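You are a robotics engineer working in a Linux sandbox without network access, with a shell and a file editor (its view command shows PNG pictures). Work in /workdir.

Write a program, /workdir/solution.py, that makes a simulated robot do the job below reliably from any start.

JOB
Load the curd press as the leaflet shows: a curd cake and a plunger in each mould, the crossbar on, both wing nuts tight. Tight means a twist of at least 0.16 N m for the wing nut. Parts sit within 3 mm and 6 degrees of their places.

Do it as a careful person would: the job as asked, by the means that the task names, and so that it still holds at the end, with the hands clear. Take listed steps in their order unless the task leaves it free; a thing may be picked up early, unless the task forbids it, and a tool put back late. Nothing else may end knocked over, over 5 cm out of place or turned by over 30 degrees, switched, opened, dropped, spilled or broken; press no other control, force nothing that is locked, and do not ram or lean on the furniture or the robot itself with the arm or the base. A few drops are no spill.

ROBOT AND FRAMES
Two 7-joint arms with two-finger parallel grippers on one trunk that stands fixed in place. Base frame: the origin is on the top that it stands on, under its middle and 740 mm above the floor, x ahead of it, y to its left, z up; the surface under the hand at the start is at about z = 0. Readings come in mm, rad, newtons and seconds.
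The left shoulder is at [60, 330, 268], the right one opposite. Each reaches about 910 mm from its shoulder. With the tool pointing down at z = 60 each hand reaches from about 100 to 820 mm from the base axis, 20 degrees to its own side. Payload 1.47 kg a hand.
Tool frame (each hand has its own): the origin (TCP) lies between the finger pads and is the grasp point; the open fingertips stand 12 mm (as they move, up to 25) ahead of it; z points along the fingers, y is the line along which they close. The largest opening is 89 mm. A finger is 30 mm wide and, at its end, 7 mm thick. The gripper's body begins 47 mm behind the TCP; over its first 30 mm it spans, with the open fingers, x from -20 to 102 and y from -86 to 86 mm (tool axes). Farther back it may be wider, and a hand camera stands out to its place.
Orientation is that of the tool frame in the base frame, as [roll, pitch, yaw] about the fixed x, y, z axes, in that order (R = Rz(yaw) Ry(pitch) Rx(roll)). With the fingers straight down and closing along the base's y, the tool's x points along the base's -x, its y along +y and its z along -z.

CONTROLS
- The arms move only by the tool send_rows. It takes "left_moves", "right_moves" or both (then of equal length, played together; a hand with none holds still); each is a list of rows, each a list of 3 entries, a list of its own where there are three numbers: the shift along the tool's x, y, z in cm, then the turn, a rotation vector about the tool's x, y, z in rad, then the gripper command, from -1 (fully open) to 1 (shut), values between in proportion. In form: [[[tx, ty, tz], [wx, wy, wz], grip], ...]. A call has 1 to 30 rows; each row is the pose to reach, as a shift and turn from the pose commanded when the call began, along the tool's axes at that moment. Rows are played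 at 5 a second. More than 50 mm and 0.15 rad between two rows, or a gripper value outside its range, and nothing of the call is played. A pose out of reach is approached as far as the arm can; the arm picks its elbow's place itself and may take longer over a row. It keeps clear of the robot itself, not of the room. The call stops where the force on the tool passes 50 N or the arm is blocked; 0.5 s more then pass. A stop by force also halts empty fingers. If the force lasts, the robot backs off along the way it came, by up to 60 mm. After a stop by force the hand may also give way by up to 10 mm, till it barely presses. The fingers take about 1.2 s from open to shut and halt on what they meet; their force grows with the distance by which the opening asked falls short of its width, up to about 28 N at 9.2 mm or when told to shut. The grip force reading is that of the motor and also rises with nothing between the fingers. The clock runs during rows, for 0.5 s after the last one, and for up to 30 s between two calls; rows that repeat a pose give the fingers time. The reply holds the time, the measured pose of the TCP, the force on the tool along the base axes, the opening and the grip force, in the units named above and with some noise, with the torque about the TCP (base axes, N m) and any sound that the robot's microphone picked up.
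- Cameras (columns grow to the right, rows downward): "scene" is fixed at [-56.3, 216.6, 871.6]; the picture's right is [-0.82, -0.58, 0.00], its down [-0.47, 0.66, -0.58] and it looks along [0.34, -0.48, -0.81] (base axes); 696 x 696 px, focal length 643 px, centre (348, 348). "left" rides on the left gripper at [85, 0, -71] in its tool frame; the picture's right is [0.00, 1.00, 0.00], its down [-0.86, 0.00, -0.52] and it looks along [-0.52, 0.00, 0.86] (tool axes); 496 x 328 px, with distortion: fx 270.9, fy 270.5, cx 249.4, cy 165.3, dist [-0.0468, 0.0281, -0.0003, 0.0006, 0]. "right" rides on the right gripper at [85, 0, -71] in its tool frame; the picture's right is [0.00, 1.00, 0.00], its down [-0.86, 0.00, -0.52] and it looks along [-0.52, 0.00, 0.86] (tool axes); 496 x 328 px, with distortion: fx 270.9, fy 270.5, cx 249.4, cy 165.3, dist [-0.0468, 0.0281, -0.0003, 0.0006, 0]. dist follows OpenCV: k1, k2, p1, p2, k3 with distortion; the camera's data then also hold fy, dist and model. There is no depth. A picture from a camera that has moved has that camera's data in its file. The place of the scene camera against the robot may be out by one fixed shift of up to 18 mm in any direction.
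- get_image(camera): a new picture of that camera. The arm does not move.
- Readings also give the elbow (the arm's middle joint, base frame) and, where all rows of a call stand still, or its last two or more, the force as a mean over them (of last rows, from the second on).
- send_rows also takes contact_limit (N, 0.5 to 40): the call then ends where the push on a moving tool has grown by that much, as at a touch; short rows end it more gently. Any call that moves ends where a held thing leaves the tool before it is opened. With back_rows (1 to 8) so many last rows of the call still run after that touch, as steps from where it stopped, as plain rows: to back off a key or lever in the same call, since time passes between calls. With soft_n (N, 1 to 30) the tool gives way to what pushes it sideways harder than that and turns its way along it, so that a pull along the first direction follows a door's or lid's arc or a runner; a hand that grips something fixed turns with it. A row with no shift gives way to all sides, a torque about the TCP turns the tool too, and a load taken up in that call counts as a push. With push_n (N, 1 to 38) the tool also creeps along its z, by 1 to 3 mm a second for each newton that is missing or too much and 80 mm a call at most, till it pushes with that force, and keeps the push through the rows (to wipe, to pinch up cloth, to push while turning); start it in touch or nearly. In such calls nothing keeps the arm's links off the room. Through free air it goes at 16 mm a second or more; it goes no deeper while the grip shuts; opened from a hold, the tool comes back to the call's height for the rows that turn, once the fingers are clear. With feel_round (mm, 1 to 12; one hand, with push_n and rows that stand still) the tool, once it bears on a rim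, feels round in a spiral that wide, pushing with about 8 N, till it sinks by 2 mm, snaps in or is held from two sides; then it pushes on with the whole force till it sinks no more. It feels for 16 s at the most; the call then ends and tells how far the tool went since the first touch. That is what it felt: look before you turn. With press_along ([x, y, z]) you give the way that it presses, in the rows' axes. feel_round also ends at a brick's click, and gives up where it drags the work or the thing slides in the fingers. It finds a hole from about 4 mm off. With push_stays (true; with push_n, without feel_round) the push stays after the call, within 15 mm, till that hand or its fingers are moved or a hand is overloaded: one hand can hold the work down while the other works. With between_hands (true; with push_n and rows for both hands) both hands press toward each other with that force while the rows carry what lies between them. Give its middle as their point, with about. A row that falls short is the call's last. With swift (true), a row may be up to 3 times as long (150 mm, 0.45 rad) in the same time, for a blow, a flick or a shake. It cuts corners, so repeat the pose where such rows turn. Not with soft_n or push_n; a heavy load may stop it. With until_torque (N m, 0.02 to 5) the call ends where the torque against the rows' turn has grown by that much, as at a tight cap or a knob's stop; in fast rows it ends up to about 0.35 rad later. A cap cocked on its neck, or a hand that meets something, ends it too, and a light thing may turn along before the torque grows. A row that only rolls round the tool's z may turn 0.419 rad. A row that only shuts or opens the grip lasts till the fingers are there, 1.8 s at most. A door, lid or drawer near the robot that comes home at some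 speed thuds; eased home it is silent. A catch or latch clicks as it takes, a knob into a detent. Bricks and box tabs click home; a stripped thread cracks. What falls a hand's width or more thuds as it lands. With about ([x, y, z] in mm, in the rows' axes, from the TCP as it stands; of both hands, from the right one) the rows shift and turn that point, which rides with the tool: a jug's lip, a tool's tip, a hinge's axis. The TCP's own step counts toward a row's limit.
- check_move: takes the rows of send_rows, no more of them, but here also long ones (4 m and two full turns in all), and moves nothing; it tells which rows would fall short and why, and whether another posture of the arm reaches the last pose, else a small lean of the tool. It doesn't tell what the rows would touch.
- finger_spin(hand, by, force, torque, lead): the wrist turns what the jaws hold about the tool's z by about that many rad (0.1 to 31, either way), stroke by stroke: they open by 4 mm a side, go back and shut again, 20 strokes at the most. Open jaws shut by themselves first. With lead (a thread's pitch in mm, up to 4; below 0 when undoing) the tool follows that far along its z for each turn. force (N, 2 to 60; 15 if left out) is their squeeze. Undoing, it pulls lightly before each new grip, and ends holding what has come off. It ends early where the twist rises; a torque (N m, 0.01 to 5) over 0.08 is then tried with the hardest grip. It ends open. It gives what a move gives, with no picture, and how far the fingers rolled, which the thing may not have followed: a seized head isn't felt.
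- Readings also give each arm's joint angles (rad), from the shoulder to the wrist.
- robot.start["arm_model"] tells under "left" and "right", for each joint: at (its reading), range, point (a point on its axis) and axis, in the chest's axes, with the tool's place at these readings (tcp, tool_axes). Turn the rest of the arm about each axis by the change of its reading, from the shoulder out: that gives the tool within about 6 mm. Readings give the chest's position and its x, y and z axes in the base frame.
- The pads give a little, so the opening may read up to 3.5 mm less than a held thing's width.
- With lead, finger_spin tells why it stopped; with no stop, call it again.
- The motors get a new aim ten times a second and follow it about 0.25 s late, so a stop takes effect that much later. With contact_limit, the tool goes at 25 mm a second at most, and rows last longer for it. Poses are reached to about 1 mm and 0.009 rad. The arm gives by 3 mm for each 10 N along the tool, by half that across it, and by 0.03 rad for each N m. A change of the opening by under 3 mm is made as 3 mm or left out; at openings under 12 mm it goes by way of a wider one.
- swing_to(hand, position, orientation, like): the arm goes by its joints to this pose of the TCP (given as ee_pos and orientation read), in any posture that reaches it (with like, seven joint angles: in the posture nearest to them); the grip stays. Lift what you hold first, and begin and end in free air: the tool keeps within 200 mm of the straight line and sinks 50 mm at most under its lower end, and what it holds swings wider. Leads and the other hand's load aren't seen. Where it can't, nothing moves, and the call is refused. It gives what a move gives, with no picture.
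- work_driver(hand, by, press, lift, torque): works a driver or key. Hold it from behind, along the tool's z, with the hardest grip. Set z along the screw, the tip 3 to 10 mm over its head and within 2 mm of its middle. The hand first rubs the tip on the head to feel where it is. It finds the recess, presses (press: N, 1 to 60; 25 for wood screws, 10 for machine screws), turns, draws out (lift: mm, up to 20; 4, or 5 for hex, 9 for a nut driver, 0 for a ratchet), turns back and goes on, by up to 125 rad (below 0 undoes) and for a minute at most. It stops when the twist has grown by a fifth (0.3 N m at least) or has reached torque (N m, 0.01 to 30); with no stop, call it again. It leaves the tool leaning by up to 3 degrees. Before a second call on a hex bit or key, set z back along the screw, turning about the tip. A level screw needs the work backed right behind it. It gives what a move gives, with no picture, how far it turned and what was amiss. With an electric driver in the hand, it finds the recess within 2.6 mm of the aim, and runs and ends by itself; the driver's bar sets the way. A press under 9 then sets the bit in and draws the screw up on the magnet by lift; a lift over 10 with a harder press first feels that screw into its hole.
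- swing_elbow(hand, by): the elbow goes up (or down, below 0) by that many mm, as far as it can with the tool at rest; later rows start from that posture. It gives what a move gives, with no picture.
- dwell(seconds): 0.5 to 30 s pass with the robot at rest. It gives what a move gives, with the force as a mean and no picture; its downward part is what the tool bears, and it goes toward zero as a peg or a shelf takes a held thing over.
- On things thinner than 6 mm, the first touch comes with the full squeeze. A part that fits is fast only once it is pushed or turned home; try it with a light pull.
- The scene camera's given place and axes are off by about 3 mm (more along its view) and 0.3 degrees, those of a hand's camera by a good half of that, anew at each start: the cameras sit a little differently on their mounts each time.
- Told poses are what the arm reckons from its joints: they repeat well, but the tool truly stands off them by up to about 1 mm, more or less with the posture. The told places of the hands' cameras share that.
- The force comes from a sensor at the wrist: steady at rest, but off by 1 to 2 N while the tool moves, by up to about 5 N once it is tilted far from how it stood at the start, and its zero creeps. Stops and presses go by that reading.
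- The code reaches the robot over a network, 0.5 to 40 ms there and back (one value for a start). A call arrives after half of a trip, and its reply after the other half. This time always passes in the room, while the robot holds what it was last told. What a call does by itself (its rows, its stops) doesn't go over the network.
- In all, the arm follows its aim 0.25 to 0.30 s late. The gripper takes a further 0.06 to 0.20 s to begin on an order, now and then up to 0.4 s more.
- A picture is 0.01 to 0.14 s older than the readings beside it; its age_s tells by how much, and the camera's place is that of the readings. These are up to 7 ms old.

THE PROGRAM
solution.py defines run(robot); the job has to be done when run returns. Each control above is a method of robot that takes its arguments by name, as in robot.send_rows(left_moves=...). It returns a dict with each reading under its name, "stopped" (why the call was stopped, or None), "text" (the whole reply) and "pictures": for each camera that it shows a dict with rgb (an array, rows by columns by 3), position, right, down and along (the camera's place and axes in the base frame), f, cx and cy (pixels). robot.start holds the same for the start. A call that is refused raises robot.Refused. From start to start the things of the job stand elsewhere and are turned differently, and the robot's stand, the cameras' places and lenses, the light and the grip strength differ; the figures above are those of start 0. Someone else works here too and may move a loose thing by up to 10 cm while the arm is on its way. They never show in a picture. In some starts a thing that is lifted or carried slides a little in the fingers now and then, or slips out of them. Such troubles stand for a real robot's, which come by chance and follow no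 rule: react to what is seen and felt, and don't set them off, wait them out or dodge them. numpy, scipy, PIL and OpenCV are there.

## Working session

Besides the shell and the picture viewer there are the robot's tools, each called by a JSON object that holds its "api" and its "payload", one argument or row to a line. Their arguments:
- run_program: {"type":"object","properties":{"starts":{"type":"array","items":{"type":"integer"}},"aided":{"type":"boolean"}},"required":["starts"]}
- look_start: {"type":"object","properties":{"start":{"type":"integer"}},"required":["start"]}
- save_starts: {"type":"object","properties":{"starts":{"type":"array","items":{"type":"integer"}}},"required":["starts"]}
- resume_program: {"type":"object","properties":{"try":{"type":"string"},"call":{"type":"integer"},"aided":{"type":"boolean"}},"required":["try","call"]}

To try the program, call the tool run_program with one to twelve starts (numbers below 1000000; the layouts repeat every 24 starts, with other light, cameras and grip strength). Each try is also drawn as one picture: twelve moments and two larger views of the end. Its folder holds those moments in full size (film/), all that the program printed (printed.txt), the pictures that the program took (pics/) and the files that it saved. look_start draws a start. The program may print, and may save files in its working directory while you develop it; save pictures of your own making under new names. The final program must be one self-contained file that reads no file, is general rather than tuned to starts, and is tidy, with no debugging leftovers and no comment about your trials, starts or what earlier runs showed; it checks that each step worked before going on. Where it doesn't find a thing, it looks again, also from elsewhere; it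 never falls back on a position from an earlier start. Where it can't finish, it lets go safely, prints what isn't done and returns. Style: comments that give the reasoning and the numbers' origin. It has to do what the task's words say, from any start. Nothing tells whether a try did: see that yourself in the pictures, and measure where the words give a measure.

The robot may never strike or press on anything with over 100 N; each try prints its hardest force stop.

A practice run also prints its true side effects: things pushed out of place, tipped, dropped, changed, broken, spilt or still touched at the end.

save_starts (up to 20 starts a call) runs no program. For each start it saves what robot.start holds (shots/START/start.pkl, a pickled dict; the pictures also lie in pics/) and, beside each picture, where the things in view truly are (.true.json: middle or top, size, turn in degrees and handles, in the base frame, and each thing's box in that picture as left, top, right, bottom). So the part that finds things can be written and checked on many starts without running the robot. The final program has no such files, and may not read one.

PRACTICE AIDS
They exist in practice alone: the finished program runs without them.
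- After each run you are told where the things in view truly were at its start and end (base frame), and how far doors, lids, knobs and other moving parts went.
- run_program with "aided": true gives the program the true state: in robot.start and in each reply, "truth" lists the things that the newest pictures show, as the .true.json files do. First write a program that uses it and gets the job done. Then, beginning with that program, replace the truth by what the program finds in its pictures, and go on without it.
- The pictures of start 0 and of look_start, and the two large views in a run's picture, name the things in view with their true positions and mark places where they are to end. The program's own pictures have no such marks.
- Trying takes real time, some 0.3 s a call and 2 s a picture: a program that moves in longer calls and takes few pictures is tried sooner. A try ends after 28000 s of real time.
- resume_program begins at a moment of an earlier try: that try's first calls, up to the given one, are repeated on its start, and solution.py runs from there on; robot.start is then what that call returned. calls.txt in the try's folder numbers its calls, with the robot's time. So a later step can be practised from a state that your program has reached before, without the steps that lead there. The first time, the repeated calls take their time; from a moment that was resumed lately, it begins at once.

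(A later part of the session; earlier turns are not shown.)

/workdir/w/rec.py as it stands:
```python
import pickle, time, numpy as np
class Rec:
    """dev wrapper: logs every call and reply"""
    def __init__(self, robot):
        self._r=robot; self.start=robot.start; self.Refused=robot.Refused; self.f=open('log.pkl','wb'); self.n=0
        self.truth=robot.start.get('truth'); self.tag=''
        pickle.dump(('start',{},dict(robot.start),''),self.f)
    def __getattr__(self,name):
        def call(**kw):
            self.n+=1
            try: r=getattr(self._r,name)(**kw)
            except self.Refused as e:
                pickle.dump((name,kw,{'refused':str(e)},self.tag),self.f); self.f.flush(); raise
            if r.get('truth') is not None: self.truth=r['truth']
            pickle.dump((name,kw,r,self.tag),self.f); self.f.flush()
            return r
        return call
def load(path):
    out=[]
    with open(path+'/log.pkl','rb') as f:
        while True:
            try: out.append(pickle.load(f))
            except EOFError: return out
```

```bash
cd /workdir && ls && wc -l src/*.py && cat solution.py && cat w/stub.py && cat w/devrun.py
```

```text
pics
runs
shots
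solution.py
src
src_033
src_036
src_041
start0
w
   80 src/a_head.py
  153 src/b_arm.py
  198 src/c_things.py
  155 src/d_sight.py
  121 src/e_search.py
  277 src/f_motion.py
  728 src/g_job.py
 1712 total
import sys; sys.path.insert(0,'/workdir/w')
from devrun import go
def run(robot): go(robot,drops=2)
import sys; sys.path.insert(0,'/workdir/w')
from devrun import go
def run(robot): go(robot)
import sys,time; sys.path.insert(0,'/workdir/w')
import lib
from lib import *
from rec import Rec
np.set_printoptions(precision=1,suppress=True,linewidth=200)
KIND={'base':'press','mould':'mould','cake':'cake','plunger':'plunger','crossbar':'bar','nut':'nut'}
def go(robot,main=None,drops=0):
    robot=Rec(robot); t0=time.time(); log=open('dev.txt','w')
    job=Job(robot)
    def say(*a): print(f"[{robot.n} {job.hand.readings['clock']:.0f}s r{time.time()-t0:.0f}]",*a,file=log,flush=True)
    m0,ml0=lib.measure,lib.measure_likeliest
    def report(who,thing,pictures,sh,p0):
        s=f"{who} {thing.kind} n{len(pictures)} sh{sh:.2f} {thing.pose[:3,3]} d{(thing.pose-p0)[:3,3]} t{np.degrees(thing.tilt):.1f} y{np.degrees(yaw_of(thing.pose)):.1f}"
        if robot.truth:
            c=thing.point(.5) if thing.kind!='press' else thing.pose[:3,3]+[0,0,75]
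            T=[t for t in robot.truth if KIND.get(t['name'].split()[-1])==thing.kind]
            if T: t=min(T,key=lambda t:np.linalg.norm(c-t['centre'])); s+=f" | err{c-t['centre']} t{t['tilt']} y{t['yaw']}"
        if who=='calibrate': s+=f" mount {pictures[0].mount*[1,1,1,1e3,1e3,1e3]}"
        if who=='see_held': s+=f" w{job.hand.width} inhand{(inverse(job.hand.pose)@thing.pose)[:3,3]}"
        say(s.replace('see_','').replace('[ ','[').replace('  ',' '))
    def measure(thing,pictures,spread,others=(),about=None,mount_spread=(0,)*6):
        who=sys._getframe(1).f_code.co_name; p0=thing.pose.copy()
        sh=m0(thing,pictures,spread,others,about,mount_spread)
        if who not in('search','measure_likeliest','<listcomp>'): report(who,thing,pictures,sh,p0)
        return sh
    def measure_likeliest(thing,pictures,guesses,others,about=None):
        who=sys._getframe(1).f_code.co_name
        sh=ml0(thing,pictures,guesses,others,about)
        if who!='see_standing' and pictures: report(who,thing,pictures,sh,guesses[0][0])
        return sh
    lib.measure,lib.measure_likeliest=measure,measure_likeliest
    def wrapm(cls,name,after=None):
        f=getattr(cls,name)
        def g(self,*a,**k):
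            old=robot.tag
            if cls is Job: robot.tag=name+(' '+a[0] if a and isinstance(a[0],str) else '')
            try: r=f(self,*a,**k)
            except Trouble as e: say(name,'TROUBLE',e); raise
            finally: robot.tag=old
            if after: after(self,r,*a,**k)
            return r
        setattr(cls,name,g)
    wrapm(Job,'survey',lambda s,r,*a:say('survey',[(t.kind,t.pose[:3,3].round().tolist(),round(np.degrees(t.tilt))) for t in s.things()]))
    wrapm(Job,'plan',lambda s,r,*a:say('plan',a,s.hand.side,r[0].pose[:3,3],'hold',r[1][:3,3],'yaw',round(np.degrees(yaw_of(r[3][-1]))),r[2]))
    for n in ('fetch','put','centre_cake','tighten','clear_hand','put_back','search_lost','stand_up','see_closely'):
        if hasattr(Job,n): wrapm(Job,n,lambda s,r,*a,n=n:say(n,'ok',r))
    wrapm(Job,'calibrate')
    wrapm(Job,'twist',lambda s,r,*a:say('twist',f"{np.degrees(yaw_of(s.hand.pose)):.0f}",r,s.hand.width,s.hand.reading('contact_force')))
    def ln(s,r,goal,*a,**k):
        if k or r>1: say('line',k,f'short {r:.1f}',s.pose[:3,3],'goal',goal[:3,3],'F',s.reading('contact_force'),(s.readings['stopped'] or '')[:70])
    wrapm(Hand,'line',ln)
    def cl(s,r,c,**k):
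        ex=[l for l in r['text'].split('\n') if l.startswith(('heard','stops so'))]
        if ex or 'left the' in (r['stopped'] or ''): say('EVENT',robot.tag,c,ex,(r['stopped'] or '')[:80],s.pose[:3,3],s.width)
    wrapm(Hand,'call',cl)
    wrapm(Hand,'grip_softly',lambda s,r,*a:say('softly',s.width,s.reading('finger_force')))
    lift0=Job.lift; plan={}
    def lift(self):
        lift0(self)
        if not drops or sys._getframe(1).f_code.co_name!='fetch': return
        if not plan:
            rng=plan['rng']=np.random.default_rng(int(abs(self.press.pose[0,3])*1e4)); plan['at']=list(rng.choice([0,1,2,3,4,5,7,8,7,8,6],drops,replace=False)); say('will drop',plan['at'])
        if self.done in plan['at']:
            plan['at']=[k for k in plan['at'] if k!=self.done]; rng=plan['rng']; h=self.hand; top=h.aim; kind,place=STEPS[self.done]
            a=rng.uniform(0,6.3); lean=rng.uniform(0.25,0.6)*(kind!='bar'); share=rng.uniform(0.1,1)*(rng.random()<.35); low=rng.uniform(0,90)*(share==0)
            pos=top[:3,3]+share*(carry(self.press.pose,place)-top[:3,3])*(1,1,0)-low*UP
            h.line(frame(pos,turn(lean*np.array([np.cos(a),np.sin(a),0]))@top[:3,:3])); old=h.opening; h.grip(HANDLING[kind].opened); h.rise(top[2,3]+10); h.line(frame((*h.aim[:2,3],top[2,3]),top[:3,:3])); h.grip(old)
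            say('DROPPED',kind,'share',round(share,2),h.pose[:3,3])
    Job.lift=lift
    (main or Job.work)(job); say('end'); print('clock',job.hand.readings['clock'],'real',round(time.time()-t0))
```

```bash
cd /workdir && cat src/a_head.py src/b_arm.py
```

```text
"""Load the curd press: moulds, curd cakes, plungers, crossbar, wing nuts.

Lengths are in mm and angles in rad, in the base frame unless a name says otherwise.
"""
import collections
import contextlib
import functools
import itertools

import cv2
import numpy as np
from scipy import ndimage
from scipy.spatial.transform import Rotation

UP = np.array([0.0, 0.0, 1.0])


def unit(v):
    return v / np.maximum(np.linalg.norm(v, axis=-1, keepdims=True), 1e-9)


def wrap(angle, period=2 * np.pi):
    return (angle + period / 2) % period - period / 2


def turn(rotvec):
    return Rotation.from_rotvec(rotvec).as_matrix()


def turn_about(axis, angle):
    """Rotation matrices about x (0), y (1) or z (2), one for each angle."""
    angle = np.asarray(angle, float)
    i, j = (axis + 1) % 3, (axis + 2) % 3
    rot = np.zeros(angle.shape + (3, 3))
    rot[..., axis, axis] = 1
    rot[..., i, i] = rot[..., j, j] = np.cos(angle)
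    rot[..., j, i] = np.sin(angle)
    rot[..., i, j] = -np.sin(angle)
    return rot


def frame(pos=(0, 0, 0), rot=None):
    pose = np.eye(4)
    pose[:3, 3] = pos
    if rot is not None:
        pose[:3, :3] = rot
    return pose


def inverse(pose):
    return frame(-pose[:3, :3].T @ pose[:3, 3], pose[:3, :3].T)


def carry(pose, points):
    return np.asarray(points) @ pose[:3, :3].T + pose[:3, 3]


def raised(pose, by):
    return frame(by * UP) @ pose


def rolled(pose, angle):
    return pose @ frame(rot=turn_about(2, angle))


def standing(pos, yaw=0.0):
    return frame(pos, turn_about(2, yaw))


def pointing_down(pos, yaw):
    """A tool pose with the fingers down and the tool's x (the camera's side) at the bearing yaw."""
    return frame(pos, turn_about(2, yaw) @ np.diag([1.0, -1.0, -1.0]))


def yaw_of(pose):
    return np.arctan2(pose[1, 0], pose[0, 0])


def tilt_of(pose):
    return np.arccos(min(1.0, abs(pose[2, 2])))


# ---------------------------------------------------------------- the arms' geometry

# robot.start["arm_model"] with all joints at zero, measured from the shoulder: the arm then stands
# upright, joints 1, 3, 5, 7 turn about z and the others about y. The left arm is the right one's mirror image.
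PIVOTS = np.array([[0, 0, 0], [0, 0, 0], [0, 0, 293], [52.5, 0, 293],
                   [-25, 0, 635.5], [-25, 0, 635.5], [-101, 0, 732.5]])
TOOL_AT_ZERO = frame((-101, 0, 882.3), np.diag([-1.0, -1.0, 1.0]))

# The right arm's outline as capsules (link, end, end, radius), measured in pictures of the arm.
LINK_CAPSULES = [
    (0, (0, 0, -260), (0, 0, -113), 48), (1, (0, 0, -113), (0, 0, 0), 48), (1, (0, -8, 0), (0, 60, 0), 52),
    (2, (0, 82, -12), (0, 82, 105), 50), (2, (0, 80, 105), (0, 0, 110), 46), (2, (0, 0, 110), (0, 0, 200), 46),
    (3, (0, 0, 200), (52, 20, 293), 46), (3, (52, 25, 293), (52, -50, 293), 46),
    (4, (52, -70, 293), (-25, -70, 375), 44), (4, (-25, -70, 385), (-25, 0, 385), 42),
    (4, (-25, 0, 385), (-25, 0, 510), 42), (5, (-25, 0, 510), (-25, -60, 625), 40),
    (6, (-25, -55, 635), (-25, 15, 635), 42), (7, (-101, 0, 620), (-101, 0, 715), 44)]
# The same for the hand, in tool axes: body, the box on its back, camera; and the wide open fingers with their knuckles.
HAND_CAPSULES = [((3, -20, -125), (3, 20, -125), 38), ((4, -25, -78), (4, 25, -78), 34),
                 ((-38, 0, -108), (-38, 0, -90), 20), ((55, 0, -110), (93, 0, -82), 20)]
FINGER_CAPSULES = [((0, 70, -62), (0, 46, 2), 18), ((0, -70, -62), (0, -46, 2), 18)]
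WIDE_OPEN = 89.6      # the opening that the command -1 stands for; it is linear down to 0 at +1
# The camera mast between the arms: foot, pole and head.
MAST_CAPSULES = [((0, 0, 20), (0, 0, 50), 42), ((3, 0, 120), (-170, 0, 750), 24), ((-110, 0, 810), (-170, 0, 810), 70)]


def knuckle(opening):
    """The place in tool axes of a finger's knuckle, the hand's widest point, as measured in pictures."""
    return np.array([0, np.interp(opening, (0, 56, 89), (46, 70, 79)), np.interp(opening, (0, 56, 89), (-40, -52, -66))])


def balls(a, b, radius):
    """A capsule as a row of spheres (x, y, z, radius)."""
    count = int(np.ceil(np.linalg.norm(np.subtract(b, a)) / (0.9 * radius))) + 1
    return np.c_[np.linspace(a, b, count), np.full(count, radius)]


def gap_between(a, b):
    """The least gap between two sets of spheres, for each of the postures along the first axis."""
    pa, pb = a[..., :3], b[..., :3]
    square = (pa ** 2).sum(-1)[..., :, None] + (pb ** 2).sum(-1)[..., None, :] - 2 * pa @ np.swapaxes(pb, -1, -2)
    return (np.sqrt(np.maximum(square, 0)) - a[..., :, None, 3] - b[..., None, :, 3]).min((-1, -2))


MAST = np.vstack([balls(*capsule) for capsule in MAST_CAPSULES])


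class Arm:
    """Forward and inverse kinematics of one arm, and the room that it takes up."""

    def __init__(self, side, start):
        model = start["arm_model"][side]
        self.sense = np.array([-1 if side == "left" and i % 2 == 0 else 1 for i in range(7)])
        self.roll = np.eye(7)[6] * self.sense      # the joint motion that rolls the tool about its z
        self.shoulder = np.add(start["chest position"], model["point"][0])
        self.low, self.high = np.transpose(model["range"])
        rows = [(link, ball * (1, self.sense[0], 1, 1)) for link, *shape in LINK_CAPSULES for ball in balls(*shape)]
        rows += [(7, np.r_[carry(TOOL_AT_ZERO, ball[:3]), ball[3]])
                 for shape in HAND_CAPSULES + FINGER_CAPSULES for ball in balls(*shape)]
        self.link = np.array([link for link, _ in rows])
        self.shape = np.array([ball for _, ball in rows])
        # The way in which each sphere goes as the fingers open; theirs alone lie over 30 mm off the hand's middle.
        self.outward = np.outer((self.link == 7) * (abs(self.shape[:, 1]) > 30) * np.sign(self.shape[:, 1]), (0, 1, 0))

    def links(self, q):
        """Rotation and shift of links 0 to 7 for postures q (n by 7)."""
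        q = np.atleast_2d(q) * self.sense
        rots = [np.tile(np.eye(3), (len(q), 1, 1))]
        shifts = [np.tile(self.shoulder, (len(q), 1))]
        for i, pivot in enumerate(PIVOTS):
            rots.append(rots[-1] @ turn_about(1 if i % 2 else 2, q[:, i]))
            shifts.append(shifts[-1] + (rots[-2] - rots[-1]) @ pivot)
        return np.stack(rots, 1), np.stack(shifts, 1)

    def tool(self, q):
        rots, shifts = self.links(q)
        poses = np.tile(np.eye(4), (len(rots), 1, 1))
        poses[:, :3, :3], poses[:, :3, 3] = rots[:, 7], shifts[:, 7]
        return poses @ TOOL_AT_ZERO

    def spheres(self, q, opening=WIDE_OPEN):
        rots, shifts = self.links(q)
        centres = self.shape[:, :3] + self.outward * (knuckle(opening) - knuckle(WIDE_OPEN))
        centres = np.einsum("nsij,sj->nsi", rots[:, self.link], centres) + shifts[:, self.link]
        return np.concatenate([centres, np.broadcast_to(self.shape[:, 3:], centres.shape[:2] + (1,))], -1)

    def own_gap(self, spheres):
        """The gap from the hand and wrist to the arm's own column and upper arm, and from the arm to the mast."""
        link = self.link
        return np.minimum.reduce([gap_between(spheres[:, link >= 6], spheres[:, link <= 2]),
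                                  gap_between(spheres[:, link == 4], spheres[:, link == 0]),
                                  gap_between(spheres[:, link == 7], spheres[:, link == 3]),
                                  gap_between(spheres[:, link >= 3], MAST)])

    def stop_gap(self, q):
        return np.minimum(q - self.low, self.high - q).min(-1)

    def postures(self, pose, step=0.06):
        """All postures that put the tool at pose, with joint 7 tried in steps.

        Joint 7 fixes the wrist's centre, its distance from the shoulder fixes the elbow's bend, and the
        elbow must swivel to where the forearm is square to the axis of joint 6.
        """
        q7 = np.arange(self.low[6], self.high[6], step)
        rot6 = pose[:3, :3] @ TOOL_AT_ZERO[:3, :3].T @ turn_about(2, -q7)
        reach = pose[:3, 3] + rot6 @ (PIVOTS[5] - TOOL_AT_ZERO[:3, 3]) - self.shoulder
        upper, fore = PIVOTS[3], PIVOTS[4] - PIVOTS[3]
        bend = ((reach ** 2).sum(1) - upper @ upper - fore @ fore) / (2 * np.linalg.norm(upper) * np.linalg.norm(fore))
        q4 = np.arctan2(upper[0], upper[2]) - np.arctan2(fore[0], fore[2]) + np.arccos(np.clip(bend, -1, 1))
        rot4 = turn_about(1, q4)
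        line = unit(upper + rot4 @ fore)
        normal = np.cross([0, 1, 0], line)
        way, axis6 = unit(reach), rot6[:, :, 1]
        along = (way * axis6).sum(1)
        aside = axis6 - along[:, None] * way
        swivel = -(rot4[:, :, 2] * line).sum(1) * along / (
            (rot4[:, :, 2] * normal).sum(1) * np.linalg.norm(aside, axis=1) + 1e-12)
        valid = (abs(bend) < 1) & (abs(swivel) < 1)
        cos = np.clip(swivel, -1, 1)[:, None]
        found = []
        for side, flip in itertools.product((1, -1), (1, -1)):
            out = cos * unit(aside) + side * np.sqrt(1 - cos ** 2) * np.cross(way, unit(aside))
            rot3 = np.stack([way, out, np.cross(way, out)], 2) @ np.stack([line, normal, np.cross(line, normal)], 1)
            wrist = np.swapaxes(rot3 @ rot4, 1, 2) @ rot6
            found.append(np.c_[np.arctan2(flip * rot3[:, 1, 2], flip * rot3[:, 0, 2]),
                               flip * np.arccos(np.clip(rot3[:, 2, 2], -1, 1)),
                               np.arctan2(flip * rot3[:, 2, 1], -flip * rot3[:, 2, 0]), q4,
                               np.arctan2(-wrist[:, 0, 1], wrist[:, 1, 1]),
                               np.arctan2(-wrist[:, 2, 0], wrist[:, 2, 2]), q7][valid] * self.sense)
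        q = np.vstack(found)
        return q[self.stop_gap(q) > 0]

    def follow(self, q, poses):
        """Postures (poses by n by 7) that lead from each of q through the poses with the least joint motion,
        and whether each got there."""
        q, path, arrived = np.array(q, float, ndmin=2), [], True
        axes = np.array([[0, i % 2, 1 - i % 2] for i in range(7)]) * self.sense[:, None]
        for pose in poses:
            for _ in range(4):
                rots, shifts = self.links(q)
                tip = rots[:, 7] @ TOOL_AT_ZERO[:3, 3] + shifts[:, 7]
                spin = np.einsum("nkij,kj->nki", rots[:, :7], axes)
                pivot = np.einsum("nkij,kj->nki", rots[:, :7], PIVOTS) + shifts[:, :7]
                # 300 mm, a link's length, makes shifts and turns comparable.
                jac = np.concatenate([np.cross(spin, tip[:, None] - pivot) / 300, spin], 2)
                left = pose[:3, :3] @ np.swapaxes(rots[:, 7] @ TOOL_AT_ZERO[:3, :3], 1, 2)
                error = np.c_[(pose[:3, 3] - tip) / 300, Rotation.from_matrix(left).as_rotvec()]
                move = jac @ np.linalg.solve(np.swapaxes(jac, 1, 2) @ jac + 1e-4 * np.eye(6), error[..., None])
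                q = q + np.clip(move[..., 0], -0.3, 0.3)
            arrived = arrived & (abs(error).max(1) < 0.003)
            path.append(q)
        return np.array(path), arrived
```

```bash
cd /workdir && cat src/c_things.py src/d_sight.py
```

```text
# ---------------------------------------------------------------- the things and the hand as shapes

class Solid:
    """A block, rod or tube that stands upright in pose, for gaps and lines of sight."""

    def __init__(self, pose, half_x, half_y, bottom, top, is_round=False, bore=0):
        self.back = inverse(pose @ frame((0, 0, (bottom + top) / 2)))
        self.half, self.is_round, self.bore = np.array([half_x, half_y, (top - bottom) / 2]), is_round, bore

    def distance(self, points):
        local = carry(self.back, points)
        out = abs(local) - self.half
        if self.is_round:
            radius = np.hypot(local[..., 0], local[..., 1])
            wall = np.maximum(radius - self.half[0], self.bore - radius if self.bore else -np.inf)
            out = np.stack([wall, out[..., 2]], -1)
        return np.linalg.norm(np.maximum(out, 0), axis=-1) + np.minimum(out.max(-1), 0)

    def hides(self, points, eye):
        """Whether it lies between each point and the eye. It is shrunk so that it just clears its own edges,
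        and a ray that only cuts a corner doesn't count, as rims are rounded by up to 3 mm."""
        shrink = 0.15 - np.minimum(self.distance(points), 0)[:, None]
        half, start = self.half - shrink, carry(self.back, points)
        ray = carry(self.back, eye) - start + 1e-9
        cuts = (np.stack([-half, half]) - start) / ray
        enter, leave = np.maximum(cuts.min(0).max(1), 0), np.minimum(cuts.max(0).min(1), 1)
        if self.is_round:
            square = (ray[:, :2] ** 2).sum(1)
            nearest = -(start * ray)[:, :2].sum(1) / square
            miss = ((start + nearest[:, None] * ray)[:, :2] ** 2).sum(1)
            chord = np.sqrt(np.maximum(half[:, 0] ** 2 - miss, 0) / square)
            enter, leave = np.maximum(enter, nearest - chord), np.minimum(leave, nearest + chord)
            widest = miss + square * np.maximum((enter - nearest) ** 2, (leave - nearest) ** 2)
            leave = np.where(widest < (self.bore + 0.15) ** 2, 0, leave)
        return (leave - enter) * np.linalg.norm(ray, axis=1) > 3.1


def block(half_x, half_y, bottom, top, x=0):
    return x, (half_x, half_y, bottom, top)


def rod(radius, bottom, top, x=0, bore=0):
    return x, (radius, radius, bottom, top, True, bore)


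def ring(radius, z, x=0, weight=1.0, bevel=0):
    """An edge is a function that gives its corners as seen from the eye, and a weight for how sharp it is.

    A rounded rim (bevel is its radius, below 0 for a lower rim) shows where it turns away from the eye.
    """
    out = turn_about(2, np.linspace(0, 2 * np.pi, 73))[:, :, 0]

    def corners(eye):
        core = (x, 0, z - bevel) + (radius - abs(bevel)) * out
        view = eye - core
        return core + unit(abs(bevel * view[:, 2:]) * out + bevel * abs((view * out).sum(1, keepdims=True)) * UP) * abs(bevel)
    return corners, weight


def path(corners, weight=1.0):
    return (lambda eye: np.array(corners, float)), weight


def oblong(half_x, half_y, z, weight=1.0):
    return path([(half_x * i, half_y * j, z) for i, j in ((1, 1), (-1, 1), (-1, -1), (1, -1), (1, 1))], weight)


def flanks(low, high, x=0, weight=1.0):
    """The two lines where a rod or cone, given by (radius, z) at its ends, turns away from the eye."""
    def corners(eye, side):
        slope = (high[0] - low[0]) / (high[1] - low[1])
        reach = (low[0] + slope * (eye[2] - low[1])) / (np.hypot(eye[0] - x, eye[1]) + 1e-9)
        angle = np.arctan2(eye[1], eye[0] - x) + side * np.arccos(np.clip(reach, -1, 1))
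        return np.array([(x + r * np.cos(angle), r * np.sin(angle), z) for r, z in (low, high)])
    return [(functools.partial(corners, side=side), weight) for side in (1, -1)]


TRAY_TOP, SEAT_X, POST_X, POST_TOP = 26, 43, 100, 150
HEIGHT = {"press": TRAY_TOP, "leaflet": 0, "mould": 62, "cake": 42, "plunger": 52, "bar": 18, "nut": 21}
WING = np.array([(9.5, 0, 2.8), (15.8, 0, 5), (20.9, 0, 13), (19.6, 0, 20.8), (13, 0, 20.8), (7.6, 0, 11.6)])

# Each thing in its own frame (the middle of its foot, z up), as measured in the hand cameras' pictures.
SOLIDS = {
    "press": [block(125, 60, 0, 22), block(86, 51, 22, TRAY_TOP), rod(4, 22, POST_TOP, POST_X), rod(4, 22, POST_TOP, -POST_X)],
    "mould": [rod(30, 0, 62, bore=27)],
    "cake": [rod(25, 0, 42)],
    "plunger": [rod(26, 0, 9.6), rod(11.4, 9.6, 52)],
    "bar": [block(120, 16, 0, 18)],
    "nut": [rod(9.5, 0, 11), block(4, 1.6, 8, 21, 17), block(4, 1.6, 8, 21, -17)],
    "leaflet": [block(153, 210, -120, 0)]}
EDGES = {
    "press": [oblong(124.6, 59.5, 21.7), oblong(124.4, 59.3, 1.8, 0.3), oblong(83.6, 49.6, 30.2),
              *[edge for end in (1, -1) for edge in (ring(31.9, 29, end * SEAT_X, 0.4), ring(3, 149.7, end * POST_X, 2),
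                                                     *flanks((3.85, 28), (3.85, 149), end * POST_X))]],
    "mould": [ring(29.9, 61.7), ring(26.75, 61.7), ring(30, 0, weight=0.3), *flanks((29.7, 0), (29.7, 62), weight=0.6)],
    "cake": [ring(24.9, 41.6, bevel=3), ring(24.9, 0.6, weight=0.6, bevel=-3), *flanks((25, 3), (25, 39))],
    "plunger": [ring(26.1, 10, bevel=1), ring(25.7, 0, weight=0.5, bevel=-1), ring(11.5, 51.6, bevel=1.5), ring(11.4, 9.5),
                *flanks((11.4, 10), (11.4, 50))],
    "bar": [oblong(119.9, 15.9, 18), oblong(119.8, 15.75, 0.2), ring(4.5, 18, POST_X, 3), ring(4.5, 18, -POST_X, 3)],
    "nut": [ring(4, 11.1, weight=2), ring(4.3, 0, weight=2), ring(8, 11.1), ring(9.5, 0), *flanks((9.3, 0), (7.8, 11), weight=0.5),
            *[path(WING * (end, 1, 1) + (0, face, 0), 0.5) for end in (1, -1) for face in (1.6, -1.6)]],
    "leaflet": [oblong(153, 210, 0)]}
# How far from upright a part that has fallen can come to rest, on the level or across a board's edge.
FALLEN_TILTS = {"mould": (0.65, 1.57), "cake": (0.65, 1.57), "plunger": (1.9, 2.13), "nut": (1.7, 2.15, 3.14)}


class Thing:
    def __init__(self, kind, pose):
        self.kind, self.pose = kind, pose
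        self.squash = np.ones(3)      # a soft thing's size along its axes, as shares of its size at rest

    def point(self, share):
        """The point on its axis at that share of its height."""
        return carry(self.pose, (0, 0, share * HEIGHT[self.kind]))

    @property
    def tilt(self):
        return np.arccos(np.clip(self.pose[2, 2], -1, 1))

    @property
    def fallen(self):
        """Whether it is tipped over further than a part that stands on a board's edge."""
        return self.kind in FALLEN_TILTS and self.tilt > 0.45

    def lowest(self):
        return min(carry(self.pose, corners(np.array([1, 0, -3000])))[:, 2].min() for corners, _ in EDGES[self.kind])

    def solids(self):
        return [Solid(self.pose @ frame((x, 0, 0)), *shape) for x, shape in SOLIDS[self.kind]]

    def outline(self, eye, spacing):
        """Points along its edges, as far as it doesn't hide them itself: places and directions (own frame), weights."""
        own_eye, found = carry(inverse(self.pose), eye) / self.squash, []
        for corners, weight in EDGES[self.kind]:
            corners = corners(own_eye)
            steps = np.diff(corners, axis=0)
            ends = np.cumsum(np.linalg.norm(steps, axis=1))
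            count = max(int(ends[-1] / spacing), 2 * min(len(steps), 6))
            along = (np.arange(count) + 0.5) * ends[-1] / count
            piece = np.searchsorted(ends, along)
            ways = unit(steps[piece])
            found.append(np.c_[corners[piece + 1] - (ends[piece] - along)[:, None] * ways, ways, np.full(count, weight)])
        found = np.vstack(found)
        found = found[~hidden(found[:, :3], own_eye, Thing(self.kind, np.eye(4)).solids())]
        return found * np.r_[self.squash, self.squash, 1]


def tipped(kind, tilt):
    """The pose of a part that is tipped about its x, with its middle at the origin."""
    return frame(rot=turn_about(0, tilt)) @ frame((0, 0, -HEIGHT[kind] / 2))


def hidden(points, eye, solids):
    return np.any([np.zeros(len(points), bool)] + [solid.hides(points, eye) for solid in solids], 0)


def solids_of(things):
    return [solid for thing in things for solid in thing.solids()]


def fingertip(opening):
    """How far the fingertips stand ahead of the TCP: they swing on 50 mm links, from 12 (open) to 25."""
    return np.sqrt(50 ** 2 - ((opening - 22) / 2) ** 2) - 25


def skin(xs, ys, zs):
    """Points on a box's faces, 8 mm apart at most."""
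    axes = [np.linspace(a, b, int((b - a) / 8) + 2) for a, b in (xs, ys, zs)]
    points = np.stack(np.meshgrid(*axes), -1).reshape(-1, 3)
    return points[((points == points.min(0)) | (points == points.max(0))).any(1)]


def finger_parts(opening):
    """The fingers' tips, shanks and links in tool axes, as measured in pictures of the hand."""
    half, tip = opening / 2, fingertip(opening)
    link = np.linspace([0, half + 8, tip - 44], knuckle(opening), 4)
    parts = [skin((-15, 15), (half, half + 7), (tip - 10, tip)), skin((-15, 15), (half, half + 12), (tip - 45, tip - 10)),
             np.vstack([skin((-10, 10), (-7, 7), (-7, 7)) + centre for centre in link])]
    return parts + [part * (1, -1, 1) for part in parts]


# The rest of the hand: palm, body, the box on its back, the camera and its bracket, the wrist.
HAND_SKIN = np.vstack([skin((-22, 31), (-51, 51), (-55, -47)), skin((-31, 36), (-50, 50), (-100, -80)),
                       skin((-57, -32), (-16, 16), (-100, -80)), np.linspace((38, 0, -113), (80, 0, -87), 8),
                       skin((-13, 13), (-12, 12), (-13, 13)) @ turn([0, -0.54, 0]).T + (92, 0, -81),
                       *[turn_about(2, np.arange(12) * np.pi / 6) @ (46, 0, z) for z in range(-260, -119, 20)]])


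def least_gap(points, poses, obstacles):
    """The least gap between points that ride through the poses and the obstacles."""
    points = np.concatenate([carry(pose, points) for pose in poses])
    return min([solid.distance(points).min() for solid in obstacles], default=np.inf)


def hand_gap(poses, opening, obstacles):
    return least_gap(np.vstack([HAND_SKIN, *finger_parts(opening)]), poses, obstacles)


# ---------------------------------------------------------------- measuring things in pictures

class Picture:
    """One picture of a hand camera. mount corrects the camera's told place and is shared by all its pictures."""

    def __init__(self, data, mount, tool, opening, spheres):
        self.data, self.mount, self.tool = data, mount, tool
        self.told = frame(data["position"], Rotation.from_matrix(np.c_[data["right"], data["down"], data["along"]]).as_matrix())
        self.colour = cv2.GaussianBlur(np.asarray(data["rgb"], np.float32), (0, 0), 0.6)
        # Slopes as a share of the local brightness, so that an edge counts the same in light and in shade.
        level = cv2.GaussianBlur(self.colour.mean(2), (0, 0), 3)[..., None] + 25
        self.slope = [cv2.Scharr(self.colour, cv2.CV_32F, *order, scale=1 / 32) / level for order in ((1, 0), (0, 1))]
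        self.clear = self.mask(opening, spheres)

    @property
    def camera(self):
        return self.told @ frame(self.mount[:3], turn(self.mount[3:]))

    @property
    def eye(self):
        return self.camera[:3, 3]

    def project(self, points, camera=None):
        local = carry(inverse(self.camera if camera is None else camera), points)
        flat = np.clip(local[..., :2] / np.maximum(local[..., 2:], 1), -3, 3)
        square = (flat ** 2).sum(-1, keepdims=True)
        k1, k2, p1, p2, _ = self.data["dist"]
        bent = flat * (1 + k1 * square + k2 * square ** 2 + 2 * (flat @ (p2, p1))[..., None]) + square * (p2, p1)
        return bent * (self.data["f"], self.data["fy"]) + (self.data["cx"], self.data["cy"])

    def mask(self, opening, spheres):
        """1 where the picture shows the room, 0 on the fingers, the arms and the picture's border."""
        clear = np.ones(self.colour.shape[:2], np.uint8)
        for part in finger_parts(opening):
            cv2.fillConvexPoly(clear, cv2.convexHull(np.int32(self.project(carry(self.tool, part)))), 0)
        for *centre, radius in spheres:
            way = centre - self.eye
            if way @ self.camera[:3, 2] > 0.5 * np.linalg.norm(way) > 0.6 * radius:
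                across = unit(np.cross(way, self.camera[:3, 0]))
                rim = centre + radius * (turn(np.outer(np.arange(12) * np.pi / 6, unit(way))) @ across)
                cv2.fillConvexPoly(clear, cv2.convexHull(np.int32(self.project(rim))), 0)
        return np.float32(cv2.erode(clear, np.ones((7, 7), np.uint8), borderValue=0))

    def shows(self, points):
        return ndimage.map_coordinates(self.clear, self.project(points).T[::-1], order=1) > 0.99


def sample(image, pixels):
    return cv2.remap(image, np.float32(pixels), None, cv2.INTER_LINEAR)


def nudged(pose, by):
    return pose @ frame(by[:3], turn(by[3:]))


FAINT_EDGE = 0.03     # a slope per pixel, as a share of the brightness, that stands well out of the grain
PROFILE_STEP = 0.5    # pixels


class Trace:
    """A thing's outline laid on one picture, with the strength of edges to either side of each of its points."""

    def __init__(self, thing, picture, others, reach):
        self.picture, eye = picture, picture.eye
        scale = np.linalg.norm(thing.pose[:3, 3] - eye) / picture.data["f"]
        outline = thing.outline(eye, 3 * scale)
        points = carry(thing.pose, outline[:, :3])
        seen = picture.shows(points) & ~hidden(points, eye, others)
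        outline, points = outline[seen], points[seen]
        self.points, self.weight = outline[:, :3], outline[:, 6]
        if not len(points):
            return
        self.pixels = picture.project(points)
        way = unit(picture.project(carry(thing.pose, outline[:, :3] + 0.1 * outline[:, 3:6])) - self.pixels)
        self.normal = way[:, ::-1] * (1, -1)
        self.offsets = np.arange(-int(reach / scale) - 4, int(reach / scale) + 4.1, PROFILE_STEP)
        spots = self.pixels[:, None] + self.offsets[:, None] * self.normal[:, None]
        slope = np.stack([sum(sample(image, spots + k * way[:, None]) for k in (-1, 0, 1)) / 3 for image in picture.slope], -1)
        across, along = (np.sqrt((np.einsum("nscd,nd->nsc", slope, v) ** 2).mean(-1)) for v in (self.normal, way))
        # Only a peak of the slope that runs with the outline is an edge; a parabola gives its place.
        before, after = np.roll(across, 1, 1), np.roll(across, -1, 1)
        peak = (across > before) & (across >= after) & (sample(picture.clear, spots) > 0.99)
        peak[:, [0, -1]] = False
        self.strength = peak * np.tanh(np.maximum(across - 1.5 * along, 0) / FAINT_EDGE) ** 2
        self.steepness = across
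        self.place = self.offsets + PROFILE_STEP * peak * (after - before) / (2 * (2 * across - before - after) + 1e-9)

    def shift(self, pose, mount_by=np.zeros(6)):
        """How far each point moves along its normal with the thing at pose."""
        pixels = self.picture.project(carry(pose, self.points), nudged(self.picture.camera, mount_by))
        return ((pixels - self.pixels) * self.normal).sum(1)

    def support(self, shifts, blur):
        """For rows of shifts, the weighted sum of edge strength that the outline then lies on."""
        kernel = np.exp(-0.5 * ((self.offsets[:, None] - self.offsets) / blur) ** 2)
        spread = np.tanh(1.5 * self.strength @ kernel)
        column = np.clip(np.rint((shifts - self.offsets[0]) / PROFILE_STEP), 0, len(self.offsets) - 1).astype(int)
        return spread[np.arange(len(self.points)), column] @ self.weight

    def match(self, shift, blur):
        """The offset to the likeliest edge for each point, and the trust in it."""
        off = self.place - shift[:, None]
        trust = self.strength * np.exp(-0.5 * (off / blur) ** 2)
        best = (trust * np.sqrt(self.steepness)).argmax(1)[:, None]
        return np.take_along_axis(off, best, 1)[:, 0], np.take_along_axis(trust, best, 1)[:, 0]


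def measure(thing, pictures, spread, others=(), about=None, mount_spread=(0,) * 6):
    """Moves thing.pose to where its outline lies on the pictures' edges, and returns the share of it that does.

    spread is how far off the pose may be: shifts along, then turns round the axes of about (by default upright at its
    top, or its own if it has fallen). With mount_spread the camera's mount is corrected too, from several sides' pictures.
    """
    spread = np.r_[spread, mount_spread]
    if about is None:
        about = frame(thing.point(0.5), thing.pose[:3, :3]) if thing.fallen else frame(thing.point(1))
    offset = inverse(about) @ thing.pose
    size = max(abs(x) + max(shape[:4]) for x, shape in SOLIDS[thing.kind])
    random, found, share, whole = np.random.default_rng(0), np.zeros(12), 0, 0
    for reach, widths in ((2 * max(spread[:3]) + size * max(spread[3:6]), (1, 0.4, 0.16)), (1.5, ())):
        traces = [trace for trace in (Trace(thing, p, others, reach) for p in pictures) if len(trace.points) > 8]
        if not traces:
            return 0
        # The unknowns count in units of their spread, so their prior is the unit matrix.
        slopes = [np.transpose([trace.shift(nudged(about, (found * spread + by)[:6]) @ offset, by[6:])
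                                for by in np.diag(spread) / 100]) * 100 for trace in traces]
        step = np.zeros(12)
        for width in widths:
            tries = step + width * random.normal(size=(600, 12)) * (spread > 0) * (np.arange(600) > 0)[:, None]
            scores = sum(trace.support(tries @ slope.T, 0.7 + 0.3 * width * np.sqrt((slope ** 2).sum(1).mean()))
                         for trace, slope in zip(traces, slopes))
            step = tries[(scores / (scores.max() + 1e-9) - 0.005 * (tries ** 2).sum(1)).argmax()]
        slope, weight = np.vstack(slopes), np.concatenate([trace.weight for trace in traces])
        for blur in (2, 1.5, 1.2, 1, 0.8, 0.8):
            off, trust = np.hstack([trace.match(s @ step, blur) for trace, s in zip(traces, slopes)])
            pull = slope.T * (trust * weight)
            step = step + np.linalg.solve(pull @ slope + np.eye(12), pull @ off - found - step)
        whole = max(whole, weight.sum())      # a pose must not gain by hiding its faint edges
        found, share = found + step, trust @ weight / whole
        thing.pose = nudged(about, (found * spread)[:6]) @ offset
        pictures[0].mount += (step * spread)[6:]
    return share


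def measure_likeliest(thing, pictures, guesses, others, about=None):
    """Measure from each guess (pose, spread, doubt), and keep the fit whose share less its doubt is the best."""
    fits = []
    for pose, spread, doubt in guesses:
        thing.pose = pose
        share = measure(thing, pictures, spread, others, about)
        fits.append((share - doubt, share, thing.pose))
    _, share, thing.pose = max(fits, key=lambda fit: fit[0])
    return share
```

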